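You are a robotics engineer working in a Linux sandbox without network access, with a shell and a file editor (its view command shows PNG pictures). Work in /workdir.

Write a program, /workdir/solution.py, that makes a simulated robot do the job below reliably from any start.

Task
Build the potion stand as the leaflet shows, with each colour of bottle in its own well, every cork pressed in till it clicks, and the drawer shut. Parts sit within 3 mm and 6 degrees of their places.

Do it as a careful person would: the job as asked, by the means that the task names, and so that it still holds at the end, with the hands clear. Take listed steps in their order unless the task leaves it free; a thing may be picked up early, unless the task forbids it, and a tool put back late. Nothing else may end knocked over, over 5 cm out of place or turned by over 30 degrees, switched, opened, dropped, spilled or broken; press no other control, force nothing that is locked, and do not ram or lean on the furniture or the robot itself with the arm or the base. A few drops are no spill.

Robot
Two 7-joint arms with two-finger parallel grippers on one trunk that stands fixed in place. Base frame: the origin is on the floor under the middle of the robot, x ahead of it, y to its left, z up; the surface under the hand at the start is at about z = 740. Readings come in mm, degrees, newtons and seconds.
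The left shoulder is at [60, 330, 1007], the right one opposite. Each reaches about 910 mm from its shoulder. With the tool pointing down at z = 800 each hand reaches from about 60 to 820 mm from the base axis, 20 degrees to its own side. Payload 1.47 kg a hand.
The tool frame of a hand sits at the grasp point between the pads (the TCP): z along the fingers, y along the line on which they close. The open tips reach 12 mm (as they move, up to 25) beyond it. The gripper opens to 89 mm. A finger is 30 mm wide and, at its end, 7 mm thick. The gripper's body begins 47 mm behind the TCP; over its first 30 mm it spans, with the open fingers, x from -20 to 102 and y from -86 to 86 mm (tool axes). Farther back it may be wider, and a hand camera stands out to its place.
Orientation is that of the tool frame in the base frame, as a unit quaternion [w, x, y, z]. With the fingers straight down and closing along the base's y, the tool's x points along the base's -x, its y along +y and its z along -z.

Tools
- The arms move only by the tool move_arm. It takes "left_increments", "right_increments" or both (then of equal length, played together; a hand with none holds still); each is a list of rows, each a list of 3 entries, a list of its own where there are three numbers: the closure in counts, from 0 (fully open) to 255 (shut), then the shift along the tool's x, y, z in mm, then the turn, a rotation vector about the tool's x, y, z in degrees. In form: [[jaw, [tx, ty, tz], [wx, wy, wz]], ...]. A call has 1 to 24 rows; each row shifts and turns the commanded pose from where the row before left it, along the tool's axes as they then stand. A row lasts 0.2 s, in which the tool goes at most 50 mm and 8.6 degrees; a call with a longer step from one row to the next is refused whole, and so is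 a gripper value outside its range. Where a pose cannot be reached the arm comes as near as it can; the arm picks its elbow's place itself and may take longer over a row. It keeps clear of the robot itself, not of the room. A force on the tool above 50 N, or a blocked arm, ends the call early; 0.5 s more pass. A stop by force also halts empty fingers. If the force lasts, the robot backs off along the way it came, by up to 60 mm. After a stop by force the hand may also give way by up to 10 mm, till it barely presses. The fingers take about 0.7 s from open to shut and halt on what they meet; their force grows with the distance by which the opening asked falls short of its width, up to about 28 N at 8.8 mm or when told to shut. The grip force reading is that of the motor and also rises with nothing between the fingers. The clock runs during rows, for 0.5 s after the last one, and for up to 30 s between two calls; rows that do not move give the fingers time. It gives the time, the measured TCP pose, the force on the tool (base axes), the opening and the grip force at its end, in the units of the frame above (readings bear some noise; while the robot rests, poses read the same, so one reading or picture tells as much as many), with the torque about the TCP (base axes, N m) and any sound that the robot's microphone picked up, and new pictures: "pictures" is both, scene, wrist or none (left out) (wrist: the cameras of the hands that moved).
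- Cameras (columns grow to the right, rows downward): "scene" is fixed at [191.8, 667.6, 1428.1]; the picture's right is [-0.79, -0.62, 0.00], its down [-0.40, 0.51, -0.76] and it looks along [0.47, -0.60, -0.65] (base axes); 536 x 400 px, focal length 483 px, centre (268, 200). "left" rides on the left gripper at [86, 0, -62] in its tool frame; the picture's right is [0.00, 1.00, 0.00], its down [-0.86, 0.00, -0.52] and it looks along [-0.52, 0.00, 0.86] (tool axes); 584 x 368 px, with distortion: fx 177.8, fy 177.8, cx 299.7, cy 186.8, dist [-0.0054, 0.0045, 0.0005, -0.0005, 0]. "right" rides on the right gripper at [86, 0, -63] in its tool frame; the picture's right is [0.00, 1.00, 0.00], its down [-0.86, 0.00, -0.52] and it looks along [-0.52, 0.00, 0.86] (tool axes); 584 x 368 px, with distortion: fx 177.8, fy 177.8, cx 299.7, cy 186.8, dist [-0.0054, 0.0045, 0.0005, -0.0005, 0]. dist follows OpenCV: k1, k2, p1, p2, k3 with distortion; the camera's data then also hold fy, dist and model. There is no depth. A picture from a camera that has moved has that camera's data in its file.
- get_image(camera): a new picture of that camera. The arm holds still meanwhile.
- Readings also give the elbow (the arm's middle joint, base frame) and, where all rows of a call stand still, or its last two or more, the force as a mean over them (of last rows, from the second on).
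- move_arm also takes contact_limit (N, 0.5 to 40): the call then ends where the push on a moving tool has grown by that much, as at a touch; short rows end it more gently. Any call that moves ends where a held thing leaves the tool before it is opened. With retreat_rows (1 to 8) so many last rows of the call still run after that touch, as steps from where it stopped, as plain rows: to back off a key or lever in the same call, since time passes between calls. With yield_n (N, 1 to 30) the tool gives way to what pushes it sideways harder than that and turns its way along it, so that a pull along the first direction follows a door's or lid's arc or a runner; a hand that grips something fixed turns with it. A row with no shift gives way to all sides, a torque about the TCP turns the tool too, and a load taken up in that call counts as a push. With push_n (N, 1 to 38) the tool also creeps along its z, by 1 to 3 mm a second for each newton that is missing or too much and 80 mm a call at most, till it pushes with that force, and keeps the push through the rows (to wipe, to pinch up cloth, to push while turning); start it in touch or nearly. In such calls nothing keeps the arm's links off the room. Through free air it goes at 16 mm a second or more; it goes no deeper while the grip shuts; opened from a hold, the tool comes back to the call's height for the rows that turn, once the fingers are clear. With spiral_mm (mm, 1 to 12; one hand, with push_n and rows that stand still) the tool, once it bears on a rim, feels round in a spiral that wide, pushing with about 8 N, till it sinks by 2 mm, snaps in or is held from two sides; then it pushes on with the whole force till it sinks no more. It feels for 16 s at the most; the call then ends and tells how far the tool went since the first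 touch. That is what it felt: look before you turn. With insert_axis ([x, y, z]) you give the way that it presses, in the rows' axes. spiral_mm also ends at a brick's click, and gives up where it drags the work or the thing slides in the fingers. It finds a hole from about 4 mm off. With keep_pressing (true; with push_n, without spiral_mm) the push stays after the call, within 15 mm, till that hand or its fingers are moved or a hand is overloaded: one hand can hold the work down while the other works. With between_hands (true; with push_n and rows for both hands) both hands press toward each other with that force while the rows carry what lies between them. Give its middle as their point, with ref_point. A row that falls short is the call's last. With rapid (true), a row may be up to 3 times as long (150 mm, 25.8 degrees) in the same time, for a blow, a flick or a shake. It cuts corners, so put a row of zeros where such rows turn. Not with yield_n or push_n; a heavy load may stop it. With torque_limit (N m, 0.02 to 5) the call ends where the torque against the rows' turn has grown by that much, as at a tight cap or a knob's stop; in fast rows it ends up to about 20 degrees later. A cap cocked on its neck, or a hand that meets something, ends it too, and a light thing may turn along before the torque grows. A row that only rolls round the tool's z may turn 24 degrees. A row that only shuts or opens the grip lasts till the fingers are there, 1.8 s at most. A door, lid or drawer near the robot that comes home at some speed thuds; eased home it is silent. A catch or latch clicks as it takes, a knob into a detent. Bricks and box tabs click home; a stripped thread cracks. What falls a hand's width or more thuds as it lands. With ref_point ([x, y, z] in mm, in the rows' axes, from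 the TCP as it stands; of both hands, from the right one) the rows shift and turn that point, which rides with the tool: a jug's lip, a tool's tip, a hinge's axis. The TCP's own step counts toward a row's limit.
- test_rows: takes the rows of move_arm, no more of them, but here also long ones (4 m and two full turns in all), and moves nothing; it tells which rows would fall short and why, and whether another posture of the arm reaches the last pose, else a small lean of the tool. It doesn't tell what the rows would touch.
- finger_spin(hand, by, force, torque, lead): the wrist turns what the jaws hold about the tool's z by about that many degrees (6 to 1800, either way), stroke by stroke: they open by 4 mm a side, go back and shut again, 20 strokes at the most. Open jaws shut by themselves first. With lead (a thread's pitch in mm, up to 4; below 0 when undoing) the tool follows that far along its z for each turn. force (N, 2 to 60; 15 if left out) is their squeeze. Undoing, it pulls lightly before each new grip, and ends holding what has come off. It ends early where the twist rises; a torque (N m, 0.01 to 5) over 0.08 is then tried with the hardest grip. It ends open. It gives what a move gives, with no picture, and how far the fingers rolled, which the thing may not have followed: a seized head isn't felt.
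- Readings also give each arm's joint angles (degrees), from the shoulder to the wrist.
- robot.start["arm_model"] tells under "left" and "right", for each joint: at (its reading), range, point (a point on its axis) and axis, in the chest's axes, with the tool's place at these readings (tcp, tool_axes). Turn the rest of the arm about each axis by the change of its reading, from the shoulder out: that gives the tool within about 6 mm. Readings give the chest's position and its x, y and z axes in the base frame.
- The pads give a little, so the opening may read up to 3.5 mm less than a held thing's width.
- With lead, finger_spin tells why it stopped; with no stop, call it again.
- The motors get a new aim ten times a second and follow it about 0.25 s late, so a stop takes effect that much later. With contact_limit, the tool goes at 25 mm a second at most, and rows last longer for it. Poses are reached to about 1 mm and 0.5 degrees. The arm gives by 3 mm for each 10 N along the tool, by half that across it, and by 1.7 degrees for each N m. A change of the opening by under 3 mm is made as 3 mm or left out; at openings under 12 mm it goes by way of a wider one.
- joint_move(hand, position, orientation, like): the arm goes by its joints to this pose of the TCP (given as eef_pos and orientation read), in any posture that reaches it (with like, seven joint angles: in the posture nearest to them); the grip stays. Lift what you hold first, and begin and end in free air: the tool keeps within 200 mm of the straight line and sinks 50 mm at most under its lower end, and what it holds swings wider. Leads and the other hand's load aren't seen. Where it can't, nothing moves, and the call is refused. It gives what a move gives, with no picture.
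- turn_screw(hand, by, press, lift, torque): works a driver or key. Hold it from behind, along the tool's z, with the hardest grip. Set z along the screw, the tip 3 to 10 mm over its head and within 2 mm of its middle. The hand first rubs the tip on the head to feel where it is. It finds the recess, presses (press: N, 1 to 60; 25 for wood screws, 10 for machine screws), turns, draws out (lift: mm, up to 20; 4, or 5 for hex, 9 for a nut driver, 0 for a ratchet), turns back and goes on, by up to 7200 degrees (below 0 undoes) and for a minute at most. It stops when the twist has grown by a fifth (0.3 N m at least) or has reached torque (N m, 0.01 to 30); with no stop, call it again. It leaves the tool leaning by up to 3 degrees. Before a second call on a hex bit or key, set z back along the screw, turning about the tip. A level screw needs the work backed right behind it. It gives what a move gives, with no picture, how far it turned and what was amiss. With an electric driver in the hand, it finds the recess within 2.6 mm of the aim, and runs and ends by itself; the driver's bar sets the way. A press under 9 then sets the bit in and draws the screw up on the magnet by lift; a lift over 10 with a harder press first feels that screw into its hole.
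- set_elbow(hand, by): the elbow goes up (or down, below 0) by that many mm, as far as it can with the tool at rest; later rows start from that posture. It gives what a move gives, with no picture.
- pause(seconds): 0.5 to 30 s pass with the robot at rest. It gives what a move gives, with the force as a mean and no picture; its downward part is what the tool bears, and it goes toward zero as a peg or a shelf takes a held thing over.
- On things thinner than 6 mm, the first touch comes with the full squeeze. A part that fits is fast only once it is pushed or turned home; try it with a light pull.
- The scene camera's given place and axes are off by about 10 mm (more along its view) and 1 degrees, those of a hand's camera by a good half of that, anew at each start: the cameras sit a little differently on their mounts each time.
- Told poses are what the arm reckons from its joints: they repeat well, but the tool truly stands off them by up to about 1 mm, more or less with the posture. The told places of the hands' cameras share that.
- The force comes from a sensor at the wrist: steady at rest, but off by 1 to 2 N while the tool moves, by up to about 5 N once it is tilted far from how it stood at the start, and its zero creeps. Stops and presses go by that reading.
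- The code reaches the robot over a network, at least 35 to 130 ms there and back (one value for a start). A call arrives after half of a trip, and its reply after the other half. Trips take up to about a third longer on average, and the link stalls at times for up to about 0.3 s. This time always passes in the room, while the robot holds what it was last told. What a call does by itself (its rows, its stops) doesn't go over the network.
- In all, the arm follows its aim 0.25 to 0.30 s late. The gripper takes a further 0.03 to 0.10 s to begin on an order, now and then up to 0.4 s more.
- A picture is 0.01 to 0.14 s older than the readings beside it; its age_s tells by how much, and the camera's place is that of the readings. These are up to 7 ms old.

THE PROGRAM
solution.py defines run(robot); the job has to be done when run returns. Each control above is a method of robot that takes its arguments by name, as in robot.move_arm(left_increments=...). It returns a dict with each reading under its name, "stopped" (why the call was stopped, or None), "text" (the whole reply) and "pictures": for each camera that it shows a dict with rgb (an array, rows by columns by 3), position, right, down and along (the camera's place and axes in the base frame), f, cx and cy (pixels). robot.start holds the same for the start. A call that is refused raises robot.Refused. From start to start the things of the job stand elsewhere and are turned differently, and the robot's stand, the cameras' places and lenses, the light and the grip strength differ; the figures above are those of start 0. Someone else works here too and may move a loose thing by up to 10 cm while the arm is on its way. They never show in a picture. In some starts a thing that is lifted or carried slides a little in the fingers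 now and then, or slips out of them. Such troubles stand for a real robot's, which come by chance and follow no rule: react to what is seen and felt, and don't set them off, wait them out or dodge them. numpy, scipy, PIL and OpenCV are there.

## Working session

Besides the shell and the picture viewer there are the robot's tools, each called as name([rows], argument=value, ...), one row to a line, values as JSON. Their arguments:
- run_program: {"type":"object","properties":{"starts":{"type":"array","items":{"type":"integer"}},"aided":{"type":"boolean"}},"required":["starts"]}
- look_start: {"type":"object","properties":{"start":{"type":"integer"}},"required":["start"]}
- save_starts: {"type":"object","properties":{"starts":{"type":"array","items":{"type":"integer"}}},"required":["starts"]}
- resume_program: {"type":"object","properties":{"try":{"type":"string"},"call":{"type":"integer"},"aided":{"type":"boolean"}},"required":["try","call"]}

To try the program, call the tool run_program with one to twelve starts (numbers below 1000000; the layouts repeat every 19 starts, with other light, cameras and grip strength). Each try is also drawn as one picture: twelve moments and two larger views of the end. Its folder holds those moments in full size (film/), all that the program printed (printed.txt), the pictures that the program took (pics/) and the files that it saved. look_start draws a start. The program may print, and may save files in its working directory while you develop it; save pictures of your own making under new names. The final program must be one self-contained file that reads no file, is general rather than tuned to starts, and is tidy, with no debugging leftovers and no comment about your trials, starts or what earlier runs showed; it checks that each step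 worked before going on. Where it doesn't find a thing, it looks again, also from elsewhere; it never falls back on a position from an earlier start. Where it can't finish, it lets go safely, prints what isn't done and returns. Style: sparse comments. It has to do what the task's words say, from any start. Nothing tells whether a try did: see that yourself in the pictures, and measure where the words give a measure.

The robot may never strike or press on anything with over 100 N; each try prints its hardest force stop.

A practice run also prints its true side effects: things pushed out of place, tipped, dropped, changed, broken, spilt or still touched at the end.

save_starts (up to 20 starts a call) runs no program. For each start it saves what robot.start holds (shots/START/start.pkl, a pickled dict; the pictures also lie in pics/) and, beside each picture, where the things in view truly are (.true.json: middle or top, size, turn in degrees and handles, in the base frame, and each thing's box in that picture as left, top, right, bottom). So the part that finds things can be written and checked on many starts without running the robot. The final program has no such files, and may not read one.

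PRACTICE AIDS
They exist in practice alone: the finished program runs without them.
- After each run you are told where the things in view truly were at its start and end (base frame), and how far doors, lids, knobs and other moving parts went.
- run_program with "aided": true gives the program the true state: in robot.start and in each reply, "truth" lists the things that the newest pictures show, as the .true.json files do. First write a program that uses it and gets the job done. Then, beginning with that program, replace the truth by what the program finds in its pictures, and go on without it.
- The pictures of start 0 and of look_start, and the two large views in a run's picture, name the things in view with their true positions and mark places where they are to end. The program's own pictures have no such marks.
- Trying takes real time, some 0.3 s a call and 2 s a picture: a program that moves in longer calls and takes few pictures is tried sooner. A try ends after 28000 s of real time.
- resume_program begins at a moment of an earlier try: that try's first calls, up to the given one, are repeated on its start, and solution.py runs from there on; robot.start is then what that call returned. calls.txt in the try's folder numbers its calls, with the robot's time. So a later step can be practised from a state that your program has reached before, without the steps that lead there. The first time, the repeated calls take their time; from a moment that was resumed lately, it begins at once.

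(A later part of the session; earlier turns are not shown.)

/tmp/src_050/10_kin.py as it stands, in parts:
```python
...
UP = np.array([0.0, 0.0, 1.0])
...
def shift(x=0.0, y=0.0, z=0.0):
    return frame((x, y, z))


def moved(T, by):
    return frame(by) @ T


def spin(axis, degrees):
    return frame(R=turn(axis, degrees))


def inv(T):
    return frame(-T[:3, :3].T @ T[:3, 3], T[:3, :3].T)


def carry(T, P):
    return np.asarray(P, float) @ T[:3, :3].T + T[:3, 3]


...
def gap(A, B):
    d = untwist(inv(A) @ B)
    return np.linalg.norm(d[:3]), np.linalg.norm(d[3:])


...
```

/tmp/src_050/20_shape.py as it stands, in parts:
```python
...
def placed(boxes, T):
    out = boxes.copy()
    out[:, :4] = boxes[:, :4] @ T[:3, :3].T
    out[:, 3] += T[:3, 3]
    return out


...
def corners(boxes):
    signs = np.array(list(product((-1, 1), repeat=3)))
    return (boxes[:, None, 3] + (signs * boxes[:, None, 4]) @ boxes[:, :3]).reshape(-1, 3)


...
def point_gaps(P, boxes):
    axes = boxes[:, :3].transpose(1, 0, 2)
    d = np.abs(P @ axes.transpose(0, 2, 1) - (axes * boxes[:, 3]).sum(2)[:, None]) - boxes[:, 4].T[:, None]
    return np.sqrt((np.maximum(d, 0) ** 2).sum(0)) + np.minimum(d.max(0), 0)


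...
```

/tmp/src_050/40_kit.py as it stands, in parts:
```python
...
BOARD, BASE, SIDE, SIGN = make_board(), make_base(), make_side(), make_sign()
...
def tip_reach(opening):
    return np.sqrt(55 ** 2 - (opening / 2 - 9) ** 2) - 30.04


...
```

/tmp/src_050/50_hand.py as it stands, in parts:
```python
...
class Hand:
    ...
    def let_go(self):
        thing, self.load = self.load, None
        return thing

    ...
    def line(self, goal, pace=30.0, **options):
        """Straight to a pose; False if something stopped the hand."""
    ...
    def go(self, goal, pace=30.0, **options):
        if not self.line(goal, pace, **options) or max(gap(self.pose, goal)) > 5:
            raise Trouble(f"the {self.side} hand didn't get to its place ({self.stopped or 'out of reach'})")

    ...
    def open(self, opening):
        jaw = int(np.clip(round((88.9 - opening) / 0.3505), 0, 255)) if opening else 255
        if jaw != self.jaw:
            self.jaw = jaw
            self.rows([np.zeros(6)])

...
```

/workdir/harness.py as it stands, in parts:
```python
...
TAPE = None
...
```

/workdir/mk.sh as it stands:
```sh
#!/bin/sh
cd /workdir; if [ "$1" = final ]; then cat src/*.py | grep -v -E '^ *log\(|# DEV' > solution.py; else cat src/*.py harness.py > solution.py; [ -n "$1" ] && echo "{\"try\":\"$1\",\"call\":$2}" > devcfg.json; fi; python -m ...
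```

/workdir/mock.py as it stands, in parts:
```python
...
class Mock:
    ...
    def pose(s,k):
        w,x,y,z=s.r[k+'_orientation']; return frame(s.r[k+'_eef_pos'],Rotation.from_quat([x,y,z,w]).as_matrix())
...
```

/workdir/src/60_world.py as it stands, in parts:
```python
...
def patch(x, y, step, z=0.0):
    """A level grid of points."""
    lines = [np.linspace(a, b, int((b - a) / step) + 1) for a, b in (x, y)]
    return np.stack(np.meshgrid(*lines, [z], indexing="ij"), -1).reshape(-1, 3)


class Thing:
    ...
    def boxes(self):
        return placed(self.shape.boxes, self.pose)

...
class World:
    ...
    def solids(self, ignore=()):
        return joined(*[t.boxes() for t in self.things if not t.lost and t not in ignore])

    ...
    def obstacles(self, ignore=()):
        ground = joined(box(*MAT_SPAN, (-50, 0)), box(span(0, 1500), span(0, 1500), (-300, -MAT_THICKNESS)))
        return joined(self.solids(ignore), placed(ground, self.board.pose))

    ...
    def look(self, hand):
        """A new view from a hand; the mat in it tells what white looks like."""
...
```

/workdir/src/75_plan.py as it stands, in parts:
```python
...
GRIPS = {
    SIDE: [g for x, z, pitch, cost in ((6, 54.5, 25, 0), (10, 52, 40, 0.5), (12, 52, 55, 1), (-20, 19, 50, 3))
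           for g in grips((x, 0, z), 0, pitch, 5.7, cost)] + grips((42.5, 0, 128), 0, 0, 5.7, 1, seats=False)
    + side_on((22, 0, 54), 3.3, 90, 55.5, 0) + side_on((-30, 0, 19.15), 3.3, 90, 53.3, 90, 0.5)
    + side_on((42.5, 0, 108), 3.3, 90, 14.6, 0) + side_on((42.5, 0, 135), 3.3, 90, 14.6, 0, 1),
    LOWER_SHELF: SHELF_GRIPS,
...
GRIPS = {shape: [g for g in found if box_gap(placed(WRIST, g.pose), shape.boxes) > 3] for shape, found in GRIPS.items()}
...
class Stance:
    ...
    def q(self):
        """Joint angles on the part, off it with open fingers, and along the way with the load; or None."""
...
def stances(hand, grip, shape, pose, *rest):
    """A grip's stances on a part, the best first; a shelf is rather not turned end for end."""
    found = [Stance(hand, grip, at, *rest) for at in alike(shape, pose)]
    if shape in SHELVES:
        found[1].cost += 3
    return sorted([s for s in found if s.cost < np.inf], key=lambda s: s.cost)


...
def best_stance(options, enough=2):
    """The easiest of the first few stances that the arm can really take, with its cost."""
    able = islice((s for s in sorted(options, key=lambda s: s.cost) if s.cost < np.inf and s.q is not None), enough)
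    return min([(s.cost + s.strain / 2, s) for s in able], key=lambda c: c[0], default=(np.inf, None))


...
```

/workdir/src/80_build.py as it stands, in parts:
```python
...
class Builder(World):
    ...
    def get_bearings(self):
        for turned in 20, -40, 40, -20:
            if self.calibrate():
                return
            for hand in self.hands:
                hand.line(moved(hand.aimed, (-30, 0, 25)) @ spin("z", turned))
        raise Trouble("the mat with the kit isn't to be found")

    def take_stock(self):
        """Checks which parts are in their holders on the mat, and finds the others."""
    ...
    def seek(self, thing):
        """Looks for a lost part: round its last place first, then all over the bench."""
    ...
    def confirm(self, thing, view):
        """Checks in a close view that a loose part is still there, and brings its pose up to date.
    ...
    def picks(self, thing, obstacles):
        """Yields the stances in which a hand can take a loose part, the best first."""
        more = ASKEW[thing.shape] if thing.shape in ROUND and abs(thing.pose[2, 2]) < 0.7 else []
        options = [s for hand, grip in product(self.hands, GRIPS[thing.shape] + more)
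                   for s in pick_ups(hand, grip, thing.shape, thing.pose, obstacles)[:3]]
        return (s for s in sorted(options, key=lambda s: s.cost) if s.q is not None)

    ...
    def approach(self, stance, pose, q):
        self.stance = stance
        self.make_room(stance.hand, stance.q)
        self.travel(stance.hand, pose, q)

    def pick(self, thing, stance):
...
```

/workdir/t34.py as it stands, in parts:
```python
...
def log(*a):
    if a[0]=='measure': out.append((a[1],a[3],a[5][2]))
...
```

```bash
cd /workdir && cat harness.py hook.py; cat src/60_world.py
```

```text
# ================= development harness (not part of the final program)
import pickle as _pk, json as _js, os as _os, time as _tm, copy as _cp, traceback as _tb
np.set_printoptions(precision=2, suppress=True, linewidth=170, legacy="1.25")
def _pack(r):
    if not isinstance(r, dict) or not r.get('pictures'): return r
    return dict(r, pictures={k: dict(p, rgb=cv2.imencode('.png', p['rgb'])[1]) for k, p in r['pictures'].items()})
def _unpack(r):
    if not isinstance(r, dict) or not r.get('pictures'): return r
    return dict(r, pictures={k: dict(p, rgb=cv2.imdecode(p['rgb'], 1)) for k, p in r['pictures'].items()})
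def _load(path):
    out = []
    with open(path + '/log.pkl', 'rb') as f:
        while True:
            try: out.append(_pk.load(f))
            except Exception: return out
class EndOfLog(BaseException): pass
class _Refused(Exception): pass
class Tape:
    """Replays a log up to a call, then goes on with the live robot, recording."""
    def __init__(s, robot=None, path=None, upto=None):
        s.robot, s.n, s.clock = robot, 0, 0
        s.Refused = robot.Refused if robot else _Refused
        s.old = _load(path) if path else []
        if upto is not None: s.old = s.old[:upto + 1]
        s.start = _unpack(s.old[0]) if s.old else robot.start
        s.f = open('log.pkl', 'wb') if robot else None
        s.put(_pack(s.start))
    def put(s, x):
        if s.f: _pk.dump(x, s.f); s.f.flush()
    def __getattr__(s, name):
        def call(**kw):
            s.n += 1
            if s.n < len(s.old):
                nm, k0, r = s.old[s.n]
                if nm != name or k0.get('hand', k0.get('camera')) != kw.get('hand', kw.get('camera')): raise EndOfLog(f'call {s.n}: log has {nm}, program wants {name}')
                s.put((nm, k0, r)); r = _unpack(r)
            elif s.robot is None: raise EndOfLog(f'end of log at {s.n}')
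            else:
                try: r = getattr(s.robot, name)(**kw)
                except s.Refused as e: r = str(e)
                s.put((name, kw, _pack(r)))
            if isinstance(r, str): raise s.Refused(r)
            s.clock = r.get('clock', s.clock)
            return r
        return call
import builtins as _bi
TAPE = None
def print(*a, **k):
    _bi.print(f'[{TAPE.n} {TAPE.clock:.0f}s]' if TAPE else '', *[round(float(x), 2) if isinstance(x, (float, np.floating)) else x for x in a], flush=True, **k)
_LOG = None
def log(*a):
    global _LOG
    f = lambda x: round(float(x), 2) if isinstance(x, (float, np.floating)) else x.round(1) if isinstance(x, np.ndarray) else x
    if TAPE and TAPE.robot:
        _LOG = _LOG or open('trace.txt', 'w')
        _bi.print(f'[{TAPE.n} {TAPE.clock:.0f}s]', *map(f, a), file=_LOG, flush=True)
    else: _bi.print(*map(f, a))
def sound(hand):
    return [l for l in hand.text.splitlines() if not l.startswith(("left", "right", "chest", "clock", "stopped in row"))]
def tell(s):
    z = s.pose[:3, 2]
    return f"{s.hand.side[0]} tilt{np.degrees(np.arccos(min(1, -z[2]))):.0f} az{np.degrees(np.arctan2(z[1], z[0])):.0f} cam{s.pose[2, 0]:.1f} room{s.room:.1f} +{s.opening - s.grip.width:.0f}"
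_run = run
def run(robot):
    global TAPE
    cfg = _js.load(open('/workdir/devcfg.json'))
    resumed = robot.start.get('clock', 0) > 0
    TAPE = Tape(robot, '/workdir/runs/' + cfg['try'] if resumed else None, cfg['call'] if resumed else None)
    if _os.path.exists('/workdir/hook.py'): exec(open('/workdir/hook.py').read(), globals())
    t = _tm.time()
    try: _run(TAPE)
    except BaseException: _bi.print(_tb.format_exc())
    print('real time', _tm.time() - t, 'cpu', _tm.process_time())
_views = []
_om, _ol = Builder.measure, World.look
def _look(s, h):
    v = _ol(s, h); _views.append(v); del _views[:-2]
    _snap(s, 'look', h.side, _state(s), [])
    return v
def _state(s): return [(t.name, None if t.pose is None else t.pose.copy(), t.lost, t.placed) for t in s.things]
def _snap(s, kind, name, pre, wob):
    if TAPE and TAPE.robot:
        with open('states.pkl', 'ab') as f:
            _pk.dump(dict(kind=kind, n=TAPE.n, thing=name, pre=pre, post=_state(s), wob=wob, white=[h.white for h in s.hands],
                          hands=[(h.pose, h.q, h.opening, h.mount.x, h.load and h.load.name, h.width) for h in s.hands]), f)
def _measure(s, thing, *a, **k):
    pre = _state(s)
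    try: return _om(s, thing, *a, **k)
    finally: _snap(s, 'measure', thing and thing.name, pre, [v.wobble.x for v in _views])
World.look, Builder.measure = _look, _measure
_rng = np.random.default_rng(int(abs(TAPE.start["left_eef_pos"][0] * 1000 + TAPE.start["right_eef_pos"][1] * 10)) + 1)
_oi, _of, _done = Builder.insert, Builder.feel, []
def _insert(s, stance):
    hand, thing = stance.hand, stance.hand.load
    if thing is s.sign and not _done:
        _done.append(1)
        variant = inv(s.goal(thing)[0]) @ stance.at
        before = moved(s.goal(thing)[0] @ variant @ inv(hand.grip), stance.way)
        s.approach(stance, before, stance.q[2])
        off, tilt = np.array([_rng.uniform(20, 40), _rng.uniform(-35, 35), 8]), _rng.choice([-1, -1, -1, 1]) * _rng.uniform(10, 24)
        c = frame(thing.pose[:3, 3])
        hand.line(moved(c @ spin("y", tilt) @ inv(c) @ hand.aimed, s.base.pose[:3, :3] @ off))
        log("DROP", off, tilt); print("drop", off, tilt)
        hand.open(hand.width + 24); hand.open(0)
    return _oi(s, stance)
def _feel(s, hand, *a):
    if hand.load is s.sign and len(_done) == 1:
        _done.append(1)
        off = np.array([_rng.uniform(-0.6, 0.6), _rng.choice([0, 0, 7, -7]), _rng.uniform(0, 3)])
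        hand.line(moved(hand.aimed, s.base.pose[:3, :3] @ off))
        log("DROP", off); print("drop", off)
        hand.open(hand.width + 12); hand.line(hand.aimed @ shift(z=-26)); hand.open(0)
    return _of(s, hand, *a)
Builder.insert, Builder.feel = _insert, _feel
def _build(s):
    s.get_bearings(); s.take_stock()
    for thing in s.parts[:5]: s.finish(thing)
Builder.build = _build


# ---------------------------------------------------------------- the work place, and moving about in it

LIFTS = ((0, 0, 0), (0, 0, 50), (0, 0, 110), (-70, 0, 60), (-40, 0, 180), (-110, 0, 250))


def patch(x, y, step, z=0.0):
    """A level grid of points."""
    lines = [np.linspace(a, b, int((b - a) / step) + 1) for a, b in (x, y)]
    return np.stack(np.meshgrid(*lines, [z], indexing="ij"), -1).reshape(-1, 3)


class Thing:
    """A part; its seat is its pose in the finished stand, where it mates with its hosts over some depth."""

    def __init__(self, name, shape, tint=None, seat=np.eye(4), hosts=(), depth=0.0):
        self.name, self.shape, self.tint = name, shape, tint
        self.seat, self.hosts, self.depth = seat, hosts, depth
        self.pose, self.lost, self.placed, self.done = None, True, False, False
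        self.tries = self.moves = 0

    def boxes(self):
        return placed(self.shape.boxes, self.pose)

    def seated(self):
        return self.hosts[0].pose @ inv(self.hosts[0].seat) @ self.seat

    def lost_at_seat(self):
        ready = self.hosts and self.hosts[0].done
        return self.lost and ready and self.pose is not None and gap(self.pose, self.seated())[0] < 90


class World:
    def __init__(self, robot):
        self.robot = robot
        self.left, self.right = self.hands = Hand(robot, "left"), Hand(robot, "right")
        self.board = Thing("board", BOARD)
        self.things, self.doubted = [self.board], []

    def other(self, hand):
        return self.right if hand is self.left else self.left

    def height(self, p):
        """The height of the mat or the table under a point."""
        x, y, _ = carry(inv(self.board.pose), p)
        (x0, x1), (y0, y1) = MAT_SPAN
        return self.board.pose[2, 3] - (0 if x0 < x < x1 and y0 < y < y1 else MAT_THICKNESS)

    def doubts(self, pose):
        """How often something was thought to be at this place, and then wasn't seen or felt there."""
        return sum(gap(T, pose)[0] < 8 for T in self.doubted)

    def headroom(self):
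        """How high something may stand that isn't known of."""
        return max([32] + [np.ptp(corners(t.shape.boxes)[:, 2]) for t in self.things[1:] if t.lost])

    def suspect(self):
        """The room of the parts that may have dropped into their seats."""
        return joined(*[grown(placed(t.shape.boxes, t.seated()), 12) for t in self.things if t.lost_at_seat()])

    def solids(self, ignore=()):
        return joined(*[t.boxes() for t in self.things if not t.lost and t not in ignore])

    def nudgeable(self, thing):
        """The loose corks that a bigger thing may have pushed aside in falling."""
        return [t for t in self.things if t.shape is CORK and thing.shape is not CORK and not t.placed and not t.lost]

    def obstacles(self, ignore=()):
        ground = joined(box(*MAT_SPAN, (-50, 0)), box(span(0, 1500), span(0, 1500), (-300, -MAT_THICKNESS)))
        return joined(self.solids(ignore), placed(ground, self.board.pose))

    @staticmethod
    def clearance(hand, q, boxes, obstacles, poses=None):
        """The least gap between obstacles and an arm that carries these boxes through rows of joint angles."""
        poses = hand.chain.forward(q)[0] if poses is None else poses
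        (centres, radii), obstacles = hand.links(q), joined(obstacles, hand.body)
        arm = (point_gaps(centres[:, 4:].reshape(-1, 3), obstacles).min(1).reshape(len(centres), -1) - radii[4:]).min()
        return min(arm - 8, box_gap(joined(*[placed(boxes, T) for T in poses]), obstacles))

    @staticmethod
    def straight(hand, q, start, goal, boxes, obstacles, margin):
        """The joint angles at the end of a straight move, or None if it is blocked or out of reach."""
        distance, angle = gap(start, goal)
        poses = np.array([blend(start, goal, t) for t in np.linspace(0, 1, int(max(distance / 12, angle / 5)) + 2)])
        Q, ok = hand.chain.solve(poses, np.tile(q, (len(poses), 1)), margin=4)
        smooth = ok.all() and np.abs(np.diff(Q, axis=0)).max() < 14 and hand.chain.strain(Q).max() < 6
        return Q[-1] if smooth and World.clearance(hand, Q, boxes, obstacles, poses) >= margin else None

    @staticmethod
    def swings(hand, q0, q1):
        """A move by the joints, cut into short legs: on a long one the arm picks its own way."""
        Q = np.linspace(q0, q1, int(np.abs(q1 - q0).max() / 50) + 2)[1:]
        return list(zip(hand.chain.forward(Q)[0], Q))

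    def roam(self, hand, ends, boxes, obstacles):
        """Joint angles from one end to the other, through two random trees; None if these don't meet.

        The hand strays from the box between its ends only as far as it has to."""
        rng = np.random.default_rng(len(hand.failures))
        rooms = np.array([self.clearance(hand, q, boxes, obstacles) - 1 for q in ends])
        low, high = np.sort(hand.chain.forward(ends)[0][:, :3, 3], axis=0)

        def reach(a, b):
            for Q in np.linspace(a, b, 3 * int(np.abs(b - a).max() / 7 + 1) + 1)[1:].reshape(-1, 3, 7):
                wanted = min(18, (rooms + 0.5 * np.abs(Q[:, None] - ends).max(2).min(0)).min())
                poses = hand.chain.forward(Q)[0]
                strayed = np.maximum(low - poses[:, :3, 3], poses[:, :3, 3] - high).max()
                if strayed > 60 + 2 * k or self.clearance(hand, Q, boxes, obstacles, poses) < wanted:
                    break
                a = Q[-1]
            return a

        trees = [[[q]] for q in ends]
        for k in range(400):
            noise = rng.normal(size=7) * (30, 25, 12, 20, 35, 35, 40) * min(1, 0.3 + k / 150)
            target = ends[0] + rng.random() * (ends[1] - ends[0]) + noise
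            target = np.clip(target, hand.chain.low + 12, hand.chain.high - 12)
            for tree in trees[::1 if k % 2 else -1]:
                branch = min(tree, key=lambda b: np.linalg.norm(b[-1] - target))
                target = reach(branch[-1], target)
                tree.append(branch + [target])
            rest, path = trees[0][-1] + trees[1][-1][::-1], [ends[0]]
            if np.allclose(trees[0][-1][-1], trees[1][-1][-1]):
                while len(rest) > 1:
                    cuts = (i for i in range(len(rest) - 1, 1, -1) if np.allclose(reach(rest[0], rest[i]), rest[i]))
                    rest = rest[next(cuts, 1):]
                    path.append(rest[0])
                return path
        return None

    def route(self, hand, goal, q, roaming=True):
        """Legs to a pose, or None; straight ones have no joint angles."""
        firm, boxes = hand.loaded(), hand.loaded(hand.pose, goal)
        obstacles = joined(self.obstacles([hand.load]), grown(self.other(hand).solid(), 4))
        ends = [(hand.pose, hand.q), (goal, q)]
        margins = [min(4, self.clearance(hand, at, firm, obstacles, [T]) - 0.5) for T, at in ends]
        if margins[1] < -4:
            return None
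        wary = joined(obstacles, self.suspect())
        if gap(hand.pose, goal)[0] < 150 and np.abs(q - hand.q).max() < 30:
            if self.straight(hand, hand.q, hand.pose, goal, boxes, wary, min(margins)) is not None:
                return [(goal, None)]

        @cache
        def raised(end, lift):
            (T, at), carried = ends[end], boxes if lift[0] else firm
            return self.straight(hand, at, T, moved(T, lift), carried, obstacles, margins[end]) if any(lift) else at

        def legs(a, path, b):
            middle = [leg for p, r in zip(path, path[1:]) for leg in self.swings(hand, p, r)][:-1]
            up, down = [(moved(hand.pose, a), None)] * any(a), [(goal, None)] * any(b)
            return up + middle + [(moved(goal, b), path[-1])] + down

        wary = joined(wary, box(span(0, 900), span(0, 900), (-50, self.headroom()), self.board.pose))
        for a, b in sorted(product(LIFTS, LIFTS), key=lambda p: np.abs(p).sum()):
            p, r = raised(0, a), raised(1, b)
            if p is not None and r is not None:
                if self.clearance(hand, np.linspace(p, r, int(np.abs(r - p).max() / 3) + 2), boxes, wary) >= 18:
                    return legs(a, [p, r], b)
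        a, b = (LIFTS[bool(self.clearance(hand, at, boxes, wary) < 20 and raised(end, LIFTS[1]) is not None)]
                for end, (_, at) in enumerate(ends))
        stops = np.array([raised(0, a), raised(1, b)])
        heeded = wary if self.clearance(hand, stops, boxes, wary) > 4 else obstacles
        path = roaming and self.roam(hand, stops, boxes, heeded)
        log("roam", hand.side, roaming, path and len(path))
        return legs(a, path, b) if path else None

    def travel(self, hand, goal, q, may_park=True):
        legs = self.route(hand, goal, q, not may_park)
        for movers in ([self.other(hand)], [hand, self.other(hand)]) if may_park else ():
            if legs is None:
                self.park(*movers)
                legs = self.route(hand, goal, q)
        if legs is None:
            raise Trouble(f"no clear way for the {hand.side} hand")
        for pose, at in legs:
            hand.go(pose) if at is None else hand.swing(pose, at)
        if at is not None:
            hand.call("pause", seconds=0.5)

    def make_room(self, hand, q):
        """Parks the other arm if it is near this one at any of these rows of joint angles."""
        other = self.other(hand)
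        if self.clearance(hand, np.array(q), hand.loaded(), other.solid()) < 12:
            self.park(other)

    def park(self, *hands):
        """Takes hands to their own sides, out of each other's way, if there is a way."""
        for hand in hands:
            x, y, z = hand.chain.points[0]
            place = shift(x + 170, y * 1.7, z + 80)
            options = [(place @ aim(a), q) for a in range(0, 360, 45) for q in hand.chain.postures(place @ aim(a))[:1]]
            if gap(hand.pose, place)[0] > 10:
                pose, q = min(options, key=lambda o: hand.chain.strain(o[1]) + np.abs(o[1] - hand.q).max() / 200)
                with suppress(Trouble):
                    self.travel(hand, pose, q, may_park=False)

    def lens(self, hand, pose, other_q=None):
        blockers = joined(hand.own_blockers(pose), self.other(hand).solid(other_q))
        return Lens(hand.picture, pose @ hand.camera, hand.mount, blockers)

    def view(self, hand, picture):
        return View(picture, hand.mount, joined(hand.own_blockers(hand.pose), grown(self.other(hand).solid(), 1)))

    def look(self, hand):
        """A new view from a hand; the mat in it tells what white looks like."""
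        view = self.view(hand, hand.snapshot())
        P = carry(self.board.pose, patch((-190, 110), span(0, 350), 20))
        u, v = np.rint(view.project(P[view.shows(P + UP, self.solids())])).astype(int).T
        if hand.white is None or len(u) > 150:
            hand.white = np.median(view.image[v, u] if len(u) > 20 else view.image.reshape(-1, 3), 0)
        view.white = hand.white
        return view

    def reachable(self, hand, pose, margin=20.0, obstacles=None):
        """Joint angles for an empty hand at a pose, clear of everything; else None."""
        obstacles = joined(self.obstacles() if obstacles is None else obstacles, self.suspect())
        if box_gap(placed(hand.boxes(), pose), obstacles) >= margin:
            for q in hand.chain.postures(pose)[:3]:
                if hand.chain.strain(q) < 4 and self.clearance(hand, q, hand.boxes(), obstacles) >= margin:
                    return q
        return None

    @staticmethod
    def viewpoints(hand, point, obstacles, margin):
        """Poses within reach from which a hand's camera has a point in the free part of its picture."""
        poses = [frame(point) @ aim(heading, slope) @ spin("z", roll) @ shift(z=-distance) @ spin("y", aside)
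                 @ frame(-hand.camera[:3, 3]) for heading, slope, roll, distance, aside in
                 product(range(0, 360, 24), (35, 55, 72), (0, 90, 180, 270), (140, 185, 250), (0, 22))]
        return [T for T in poses if 280 < np.linalg.norm(carry(T, (0, 0, -279)) - hand.chain.points[0]) < 690
                and T[2, 2] < -0.2 and box_gap(placed(hand.boxes(), T), obstacles, margin) >= margin]

    def survey(self, points, times=2.0):
        """Yields views from above till each of these points on the table has been seen well enough."""
        low, high = points.min(0), points.max(0)
        places = patch((low[0] - 40, high[0]), (low[1], high[1]), 75, self.board.pose[2, 3])
        options, lowest = [], max(150, self.headroom() + 48)
        for hand, p, height, swung in product(self.hands, places, (lowest, lowest + 65), (-60, 0, 60)):
            x, y, _ = p - hand.chain.points[0]
            pose = frame(p + height * UP) @ aim(np.degrees(np.arctan2(y, x)) + swung, -8)
            across = -p[1] * np.sign(hand.chain.points[0, 1])
            if 280 < np.hypot(x, y) < 720 and across < 110 and box_gap(placed(hand.boxes(), pose), self.solids()) > 20:
                lens = Lens(hand.picture, pose @ hand.camera, hand.mount, hand.own_blockers(pose))
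                eye = lens.pose[:3, 3]
                near = np.clip((400 - np.linalg.norm(points - eye, axis=1)) / 160, 0, 1)
                near[near > 0] *= lens.shows(points[near > 0] + 8 * UP, self.solids(), 12)
                options.append((hand, pose, eye, near))
        need, hand = np.full(len(points), times), None

        def gain(option):
            return np.minimum(option[3], need).mean() * (1 if option[0] is hand else 0.6)

        while options and need.mean() > 0.03 * times:
            options.sort(key=gain)
            if gain(options[-1]) < 0.012:
                break
            mover, pose, eye, near = options.pop()
            q = self.reachable(mover, pose)
            if q is not None:
                if hand not in (None, mover):
                    self.park(hand)
                hand = mover
                with suppress(Trouble):
                    self.travel(hand, pose, q)
                    need = np.maximum(need - near, 0)
                    options = [o for o in options if np.linalg.norm(o[2] - eye) > 70]
                    yield self.look(hand)
```

```bash
cd /workdir && cp hook.py hook_drop.py && cat > hook.py <<'E'
_rng = np.random.default_rng(int(abs(TAPE.start["left_eef_pos"][0] * 1000 + TAPE.start["right_eef_pos"][1] * 10)) + 1)
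def _build(s):
    s.get_bearings(); s.take_stock()
    sign = s.sign
    st = next(s.picks(sign, s.obstacles([sign])))
    s.pick(sign, st); hand = st.hand
    hand.go(moved(hand.aimed, 60 * UP))
    P = carry(s.board.pose, patch((-150, 20), (-200, 200), 15))
    p = P[np.argmax(point_gaps(P + 3 * UP, s.solids([sign])).min(1))]
    hand.go(moved(hand.aimed, (p - sign.pose[:3, 3]) * (1, 1, 0)))
    c = sign.pose
    hand.go(c @ spin("y", 35) @ inv(c) @ hand.aimed)
    hand.line(moved(hand.aimed, (p[2] + 6 - corners(sign.boxes())[:, 2].min()) * UP), 10)
    hand.let_go(); hand.open(60); hand.line(hand.aimed @ shift(z=-60)); sign.lost = True
    modes = [(t, a, w) for t in (0, 2, 6) for a in (None, 6, 3) for w in (26, 38.1)] * 2
    _rng.shuffle(modes)
    for touch, ask, w in modes:
        try:
            if sign.lost: s.seek(sign)
            ob = s.obstacles([sign])
            opts = [x for g in GRIPS[SIGN] if g.width == w for h in s.hands for x in stances(h, g, SIGN, sign.pose, 26 * UP, placed(ob, shift(z=-1.6)), (9,), (0, 1, 2.2))]
            for x in opts: x.cost += 3 * (x.hand is not hand) + gap(x.pose, hand.pose)[1] / 30
            _, st = best_stance(opts, 1)
            hand = st.hand; believed = sign.pose
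            hand.open(st.opening); s.approach(st, st.off, st.q[1]); s.confirm(sign, s.look(hand))
            goal = sign.pose @ inv(believed) @ st.pose
            hand.go(goal @ shift(z=-32)); idle = hand.force
            hand.line(goal @ shift(z=-3))
            if touch: hand.line(goal @ shift(z=4), 0.8, contact_limit=touch)
            else: hand.line(goal)
            tip = lambda: (hand.pose @ shift(z=tip_reach(hand.opening)))[2, 3] - s.board.pose[2, 3]
            t0, f0 = tip(), (hand.force - idle)[2]
            true = 28 if w == 26 else 38
            hand.open(0 if ask is None else true - ask)
            o1, t1, f1 = hand.opening, tip(), (hand.force - idle)[2]
            hand.line(moved(hand.aimed, 20 * UP), 6)
            o2 = hand.opening
            hand.open(0); o3 = hand.opening
            log("TRY", touch, ask, w, "OK" if o3 > true - 4 else "MISS", "before", t0, f0, "closed", o1, t1, f1, "lifted", o2, o3, st.rise)
            if o3 > 1: hand.line(moved(hand.aimed, -18 * UP), 6)
            hand.open(st.opening); hand.line(goal @ shift(z=-45))
            try: s.confirm(sign, s.look(hand))
            except Trouble: pass
        except Exception as e:
            log("TROUBLE", e, type(e) is not Trouble and _tb.format_exc())
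Builder.build = _build
E
./mk.sh
```

```text
(no output)
```

run_program(starts=[128,132,134,136])

```text
start 128: the program ran to its end; ended at 683 s after 575 calls; force stops 2, the hardest at 50 N; side effects: none; picture: runs/055_start128/film.png
truly, at the start (base frame, mm): potion stand base middle [601.0, 87.0, 757.0], turned -88.0 degrees; stepped side middle [627.0, 223.0, 830.0], turned 2.0 degrees; stepped side middle [635.0, -47.0, 830.0], turned 2.0 degrees; three-well shelf middle [464.0, -177.0, 760.0], turned -88.0 degrees; two-well shelf middle [539.0, -175.0, 760.0], turned -88.0 degrees; potions sign middle [689.0, -165.0, 766.0], turned -88.0 degrees; herb drawer middle [774.0, -177.0, 762.0], turned -14.0 degrees; potion bottle middle [527.0, 211.0, 769.0], turned -136.0 degrees; potion bottle middle [367.0, 356.0, 751.0], turned -85.0 degrees; potion bottle middle [665.0, 389.0, 769.0], turned -106.0 degrees; potion bottle middle [604.0, 340.0, 769.0], turned 59.0 degrees; potion bottle middle [691.0, 283.0, 769.0], turned 78.0 degrees; cork middle [464.0, 414.0, 753.0], turned -12.0 degrees; cork middle [672.0, 345.0, 753.0], turned -151.0 degrees; cork middle [556.0, 421.0, 753.0], turned 10.0 degrees; cork middle [640.0, 247.0, 753.0], turned 8.0 degrees
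truly, at the end (base frame, mm): potion stand base middle [601.0, 87.0, 757.0], turned -88.0 degrees; stepped side middle [627.0, 223.0, 830.0], turned 2.0 degrees; stepped side middle [635.0, -47.0, 830.0], turned 2.0 degrees; three-well shelf middle [464.0, -177.0, 760.0], turned -88.0 degrees; two-well shelf middle [539.0, -175.0, 760.0], turned -88.0 degrees; potions sign middle [379.0, 6.0, 745.0], turned -108.0 degrees; herb drawer middle [774.0, -177.0, 762.0], turned -14.0 degrees; potion bottle middle [527.0, 211.0, 769.0], turned -136.0 degrees; potion bottle middle [367.0, 356.0, 751.0], turned -85.0 degrees; potion bottle middle [665.0, 389.0, 769.0], turned -106.0 degrees; potion bottle middle [604.0, 340.0, 769.0], turned 59.0 degrees; potion bottle middle [691.0, 283.0, 769.0], turned 78.0 degrees; cork middle [466.0, 414.0, 754.0], turned 12.0 degrees; cork middle [672.0, 344.0, 754.0], turned -75.0 degrees; cork middle [556.0, 422.0, 754.0], turned 64.0 degrees; cork middle [641.0, 248.0, 754.0], turned 56.0 degrees
[575 683s] Not in place: left side, right side, three-well shelf, two-well shelf, sign, drawer, yellow bottle, pink bottle, green bottle, red bottle, blue bottle, cork of the yellow bottle, cork of the pink bottle, cork of the green bottle, cork of the red bottle, cork of the blue bottle
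[575 683s] real time 921.25 cpu 66.17

start 132: the program ran to its end; ended at 748 s after 623 calls; force stops 2, the hardest at 50 N; side effects: none; picture: runs/055_start132/film.png
truly, at the start (base frame, mm): potion stand base middle [509.0, -87.0, 757.0], turned -88.0 degrees; stepped side middle [534.0, 49.0, 830.0], turned 2.0 degrees; stepped side middle [545.0, -220.0, 830.0], turned 2.0 degrees; three-well shelf middle [375.0, -352.0, 760.0], turned -88.0 degrees; two-well shelf middle [450.0, -349.0, 760.0], turned -88.0 degrees; potions sign middle [599.0, -338.0, 766.0], turned -88.0 degrees; herb drawer middle [529.0, -402.0, 762.0], turned -87.0 degrees; potion bottle middle [519.0, 233.0, 769.0], turned 72.0 degrees; potion bottle middle [337.0, 115.0, 769.0], turned 161.0 degrees; potion bottle middle [323.0, 244.0, 769.0], turned -64.0 degrees; potion bottle middle [410.0, 67.0, 769.0], turned -168.0 degrees; potion bottle middle [458.0, 188.0, 769.0], turned -126.0 degrees; cork middle [382.0, 162.0, 753.0], turned 84.0 degrees; cork middle [547.0, 110.0, 753.0], turned 110.0 degrees; cork middle [315.0, 174.0, 753.0], turned 1.0 degrees; cork middle [509.0, 195.0, 753.0], turned 46.0 degrees
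truly, at the end (base frame, mm): potion stand base middle [510.0, -87.0, 757.0], turned -88.0 degrees; stepped side middle [534.0, 49.0, 830.0], turned 2.0 degrees; stepped side middle [545.0, -220.0, 830.0], turned 2.0 degrees; three-well shelf middle [375.0, -352.0, 760.0], turned -88.0 degrees; two-well shelf middle [450.0, -349.0, 760.0], turned -88.0 degrees; potions sign middle [303.0, -75.0, 747.0], turned 136.0 degrees; herb drawer middle [529.0, -402.0, 762.0], turned -87.0 degrees; potion bottle middle [519.0, 233.0, 769.0], turned 72.0 degrees; potion bottle middle [338.0, 115.0, 769.0], turned 161.0 degrees; potion bottle middle [324.0, 244.0, 769.0], turned -64.0 degrees; potion bottle middle [410.0, 67.0, 769.0], turned -168.0 degrees; potion bottle middle [458.0, 188.0, 769.0], turned -126.0 degrees; cork middle [384.0, 162.0, 754.0], turned -5.0 degrees; cork middle [548.0, 111.0, 754.0], turned 20.0 degrees; cork middle [315.0, 173.0, 754.0], turned -88.0 degrees; cork middle [509.0, 194.0, 754.0], turned -44.0 degrees
[623 748s] Not in place: left side, right side, three-well shelf, two-well shelf, sign, drawer, yellow bottle, pink bottle, green bottle, red bottle, blue bottle, cork of the yellow bottle, cork of the pink bottle, cork of the green bottle, cork of the red bottle, cork of the blue bottle
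[623 748s] real time 1003.17 cpu 78.96

start 134: the program ran to its end; ended at 661 s after 575 calls; force stops 1, the hardest at 50 N; side effects: none; picture: runs/055_start134/film.png
truly, at the start (base frame, mm): potion stand base middle [578.0, -104.0, 757.0], turned -88.0 degrees; stepped side middle [603.0, 32.0, 830.0], turned 2.0 degrees; stepped side middle [612.0, -238.0, 830.0], turned 2.0 degrees; three-well shelf middle [442.0, -369.0, 760.0], turned -88.0 degrees; two-well shelf middle [517.0, -366.0, 760.0], turned -88.0 degrees; potions sign middle [667.0, -356.0, 766.0], turned -88.0 degrees; herb drawer middle [592.0, -358.0, 762.0], turned -88.0 degrees; potion bottle middle [643.0, 208.0, 769.0], turned 179.0 degrees; potion bottle middle [538.0, 78.0, 769.0], turned -100.0 degrees; potion bottle middle [375.0, 215.0, 769.0], turned 54.0 degrees; potion bottle middle [550.0, 239.0, 769.0], turned 75.0 degrees; potion bottle middle [389.0, 54.0, 769.0], turned -112.0 degrees; cork middle [448.0, 163.0, 753.0], turned 129.0 degrees; cork middle [479.0, 3.0, 753.0], turned -4.0 degrees; cork middle [354.0, 263.0, 747.0], turned -66.0 degrees; cork middle [501.0, 136.0, 753.0], turned 77.0 degrees
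truly, at the end (base frame, mm): potion stand base middle [578.0, -104.0, 757.0], turned -88.0 degrees; stepped side middle [603.0, 32.0, 830.0], turned 2.0 degrees; stepped side middle [612.0, -238.0, 830.0], turned 2.0 degrees; three-well shelf middle [442.0, -369.0, 760.0], turned -88.0 degrees; two-well shelf middle [517.0, -366.0, 760.0], turned -88.0 degrees; potions sign middle [412.0, -153.0, 747.0], turned 143.0 degrees; herb drawer middle [592.0, -358.0, 762.0], turned -88.0 degrees; potion bottle middle [643.0, 208.0, 769.0], turned 179.0 degrees; potion bottle middle [538.0, 78.0, 769.0], turned -100.0 degrees; potion bottle middle [550.0, 239.0, 769.0], turned 75.0 degrees; potion bottle middle [389.0, 54.0, 769.0], turned -112.0 degrees; cork middle [446.0, 161.0, 754.0], turned -141.0 degrees; cork middle [479.0, 5.0, 754.0], turned 86.0 degrees; cork middle [500.0, 136.0, 754.0], turned 167.0 degrees; cork middle [439.0, -75.0, 754.0], turned 95.0 degrees
[575 661s] Not in place: left side, right side, three-well shelf, two-well shelf, sign, drawer, yellow bottle, pink bottle, green bottle, red bottle, blue bottle, cork of the yellow bottle, cork of the pink bottle, cork of the green bottle, cork of the red bottle, cork of the blue bottle
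[575 661s] real time 877.57 cpu 77.84

start 136: the program ran to its end; ended at 683 s after 572 calls; force stops 0; side effects: none; picture: runs/055_start136/film.png
truly, at the start (base frame, mm): potion stand base middle [508.0, 25.0, 757.0], turned -94.0 degrees; stepped side middle [548.0, 157.0, 830.0], turned -4.0 degrees; stepped side middle [527.0, -112.0, 830.0], turned -4.0 degrees; three-well shelf middle [343.0, -223.0, 760.0], turned -94.0 degrees; two-well shelf middle [417.0, -229.0, 760.0], turned -94.0 degrees; potions sign middle [567.0, -235.0, 766.0], turned -94.0 degrees; herb drawer middle [493.0, -230.0, 762.0], turned -94.0 degrees; potion bottle middle [469.0, 424.0, 751.0], turned -7.0 degrees; potion bottle middle [454.0, 281.0, 769.0], turned 134.0 degrees; potion bottle middle [597.0, 217.0, 769.0], turned -163.0 degrees; potion bottle middle [388.0, 377.0, 769.0], turned 135.0 degrees; potion bottle middle [477.0, 216.0, 769.0], turned -43.0 degrees; cork middle [424.0, 191.0, 753.0], turned -2.0 degrees; cork middle [338.0, 297.0, 753.0], turned 16.0 degrees; cork middle [378.0, 317.0, 753.0], turned 90.0 degrees; cork middle [595.0, 355.0, 753.0], turned -42.0 degrees
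truly, at the end (base frame, mm): potion stand base middle [508.0, 25.0, 757.0], turned -94.0 degrees; stepped side middle [548.0, 157.0, 830.0], turned -4.0 degrees; stepped side middle [527.0, -112.0, 830.0], turned -4.0 degrees; three-well shelf middle [343.0, -223.0, 760.0], turned -94.0 degrees; two-well shelf middle [417.0, -229.0, 760.0], turned -94.0 degrees; potions sign middle [275.0, 15.0, 744.0], turned 165.0 degrees; herb drawer middle [493.0, -230.0, 762.0], turned -94.0 degrees; potion bottle middle [469.0, 424.0, 751.0], turned -7.0 degrees; potion bottle middle [454.0, 281.0, 769.0], turned 134.0 degrees; potion bottle middle [597.0, 217.0, 769.0], turned -163.0 degrees; potion bottle middle [388.0, 377.0, 769.0], turned 135.0 degrees; potion bottle middle [477.0, 216.0, 769.0], turned -43.0 degrees; cork middle [424.0, 191.0, 754.0], turned -2.0 degrees; cork middle [338.0, 297.0, 754.0], turned 17.0 degrees; cork middle [378.0, 317.0, 754.0], turned 90.0 degrees; cork middle [595.0, 355.0, 754.0], turned -41.0 degrees
[572 683s] Not in place: left side, right side, three-well shelf, two-well shelf, sign, drawer, yellow bottle, pink bottle, green bottle, red bottle, blue bottle, cork of the yellow bottle, cork of the pink bottle, cork of the green bottle, cork of the red bottle, cork of the blue bottle
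[572 683s] real time 984.64 cpu 75.83
```

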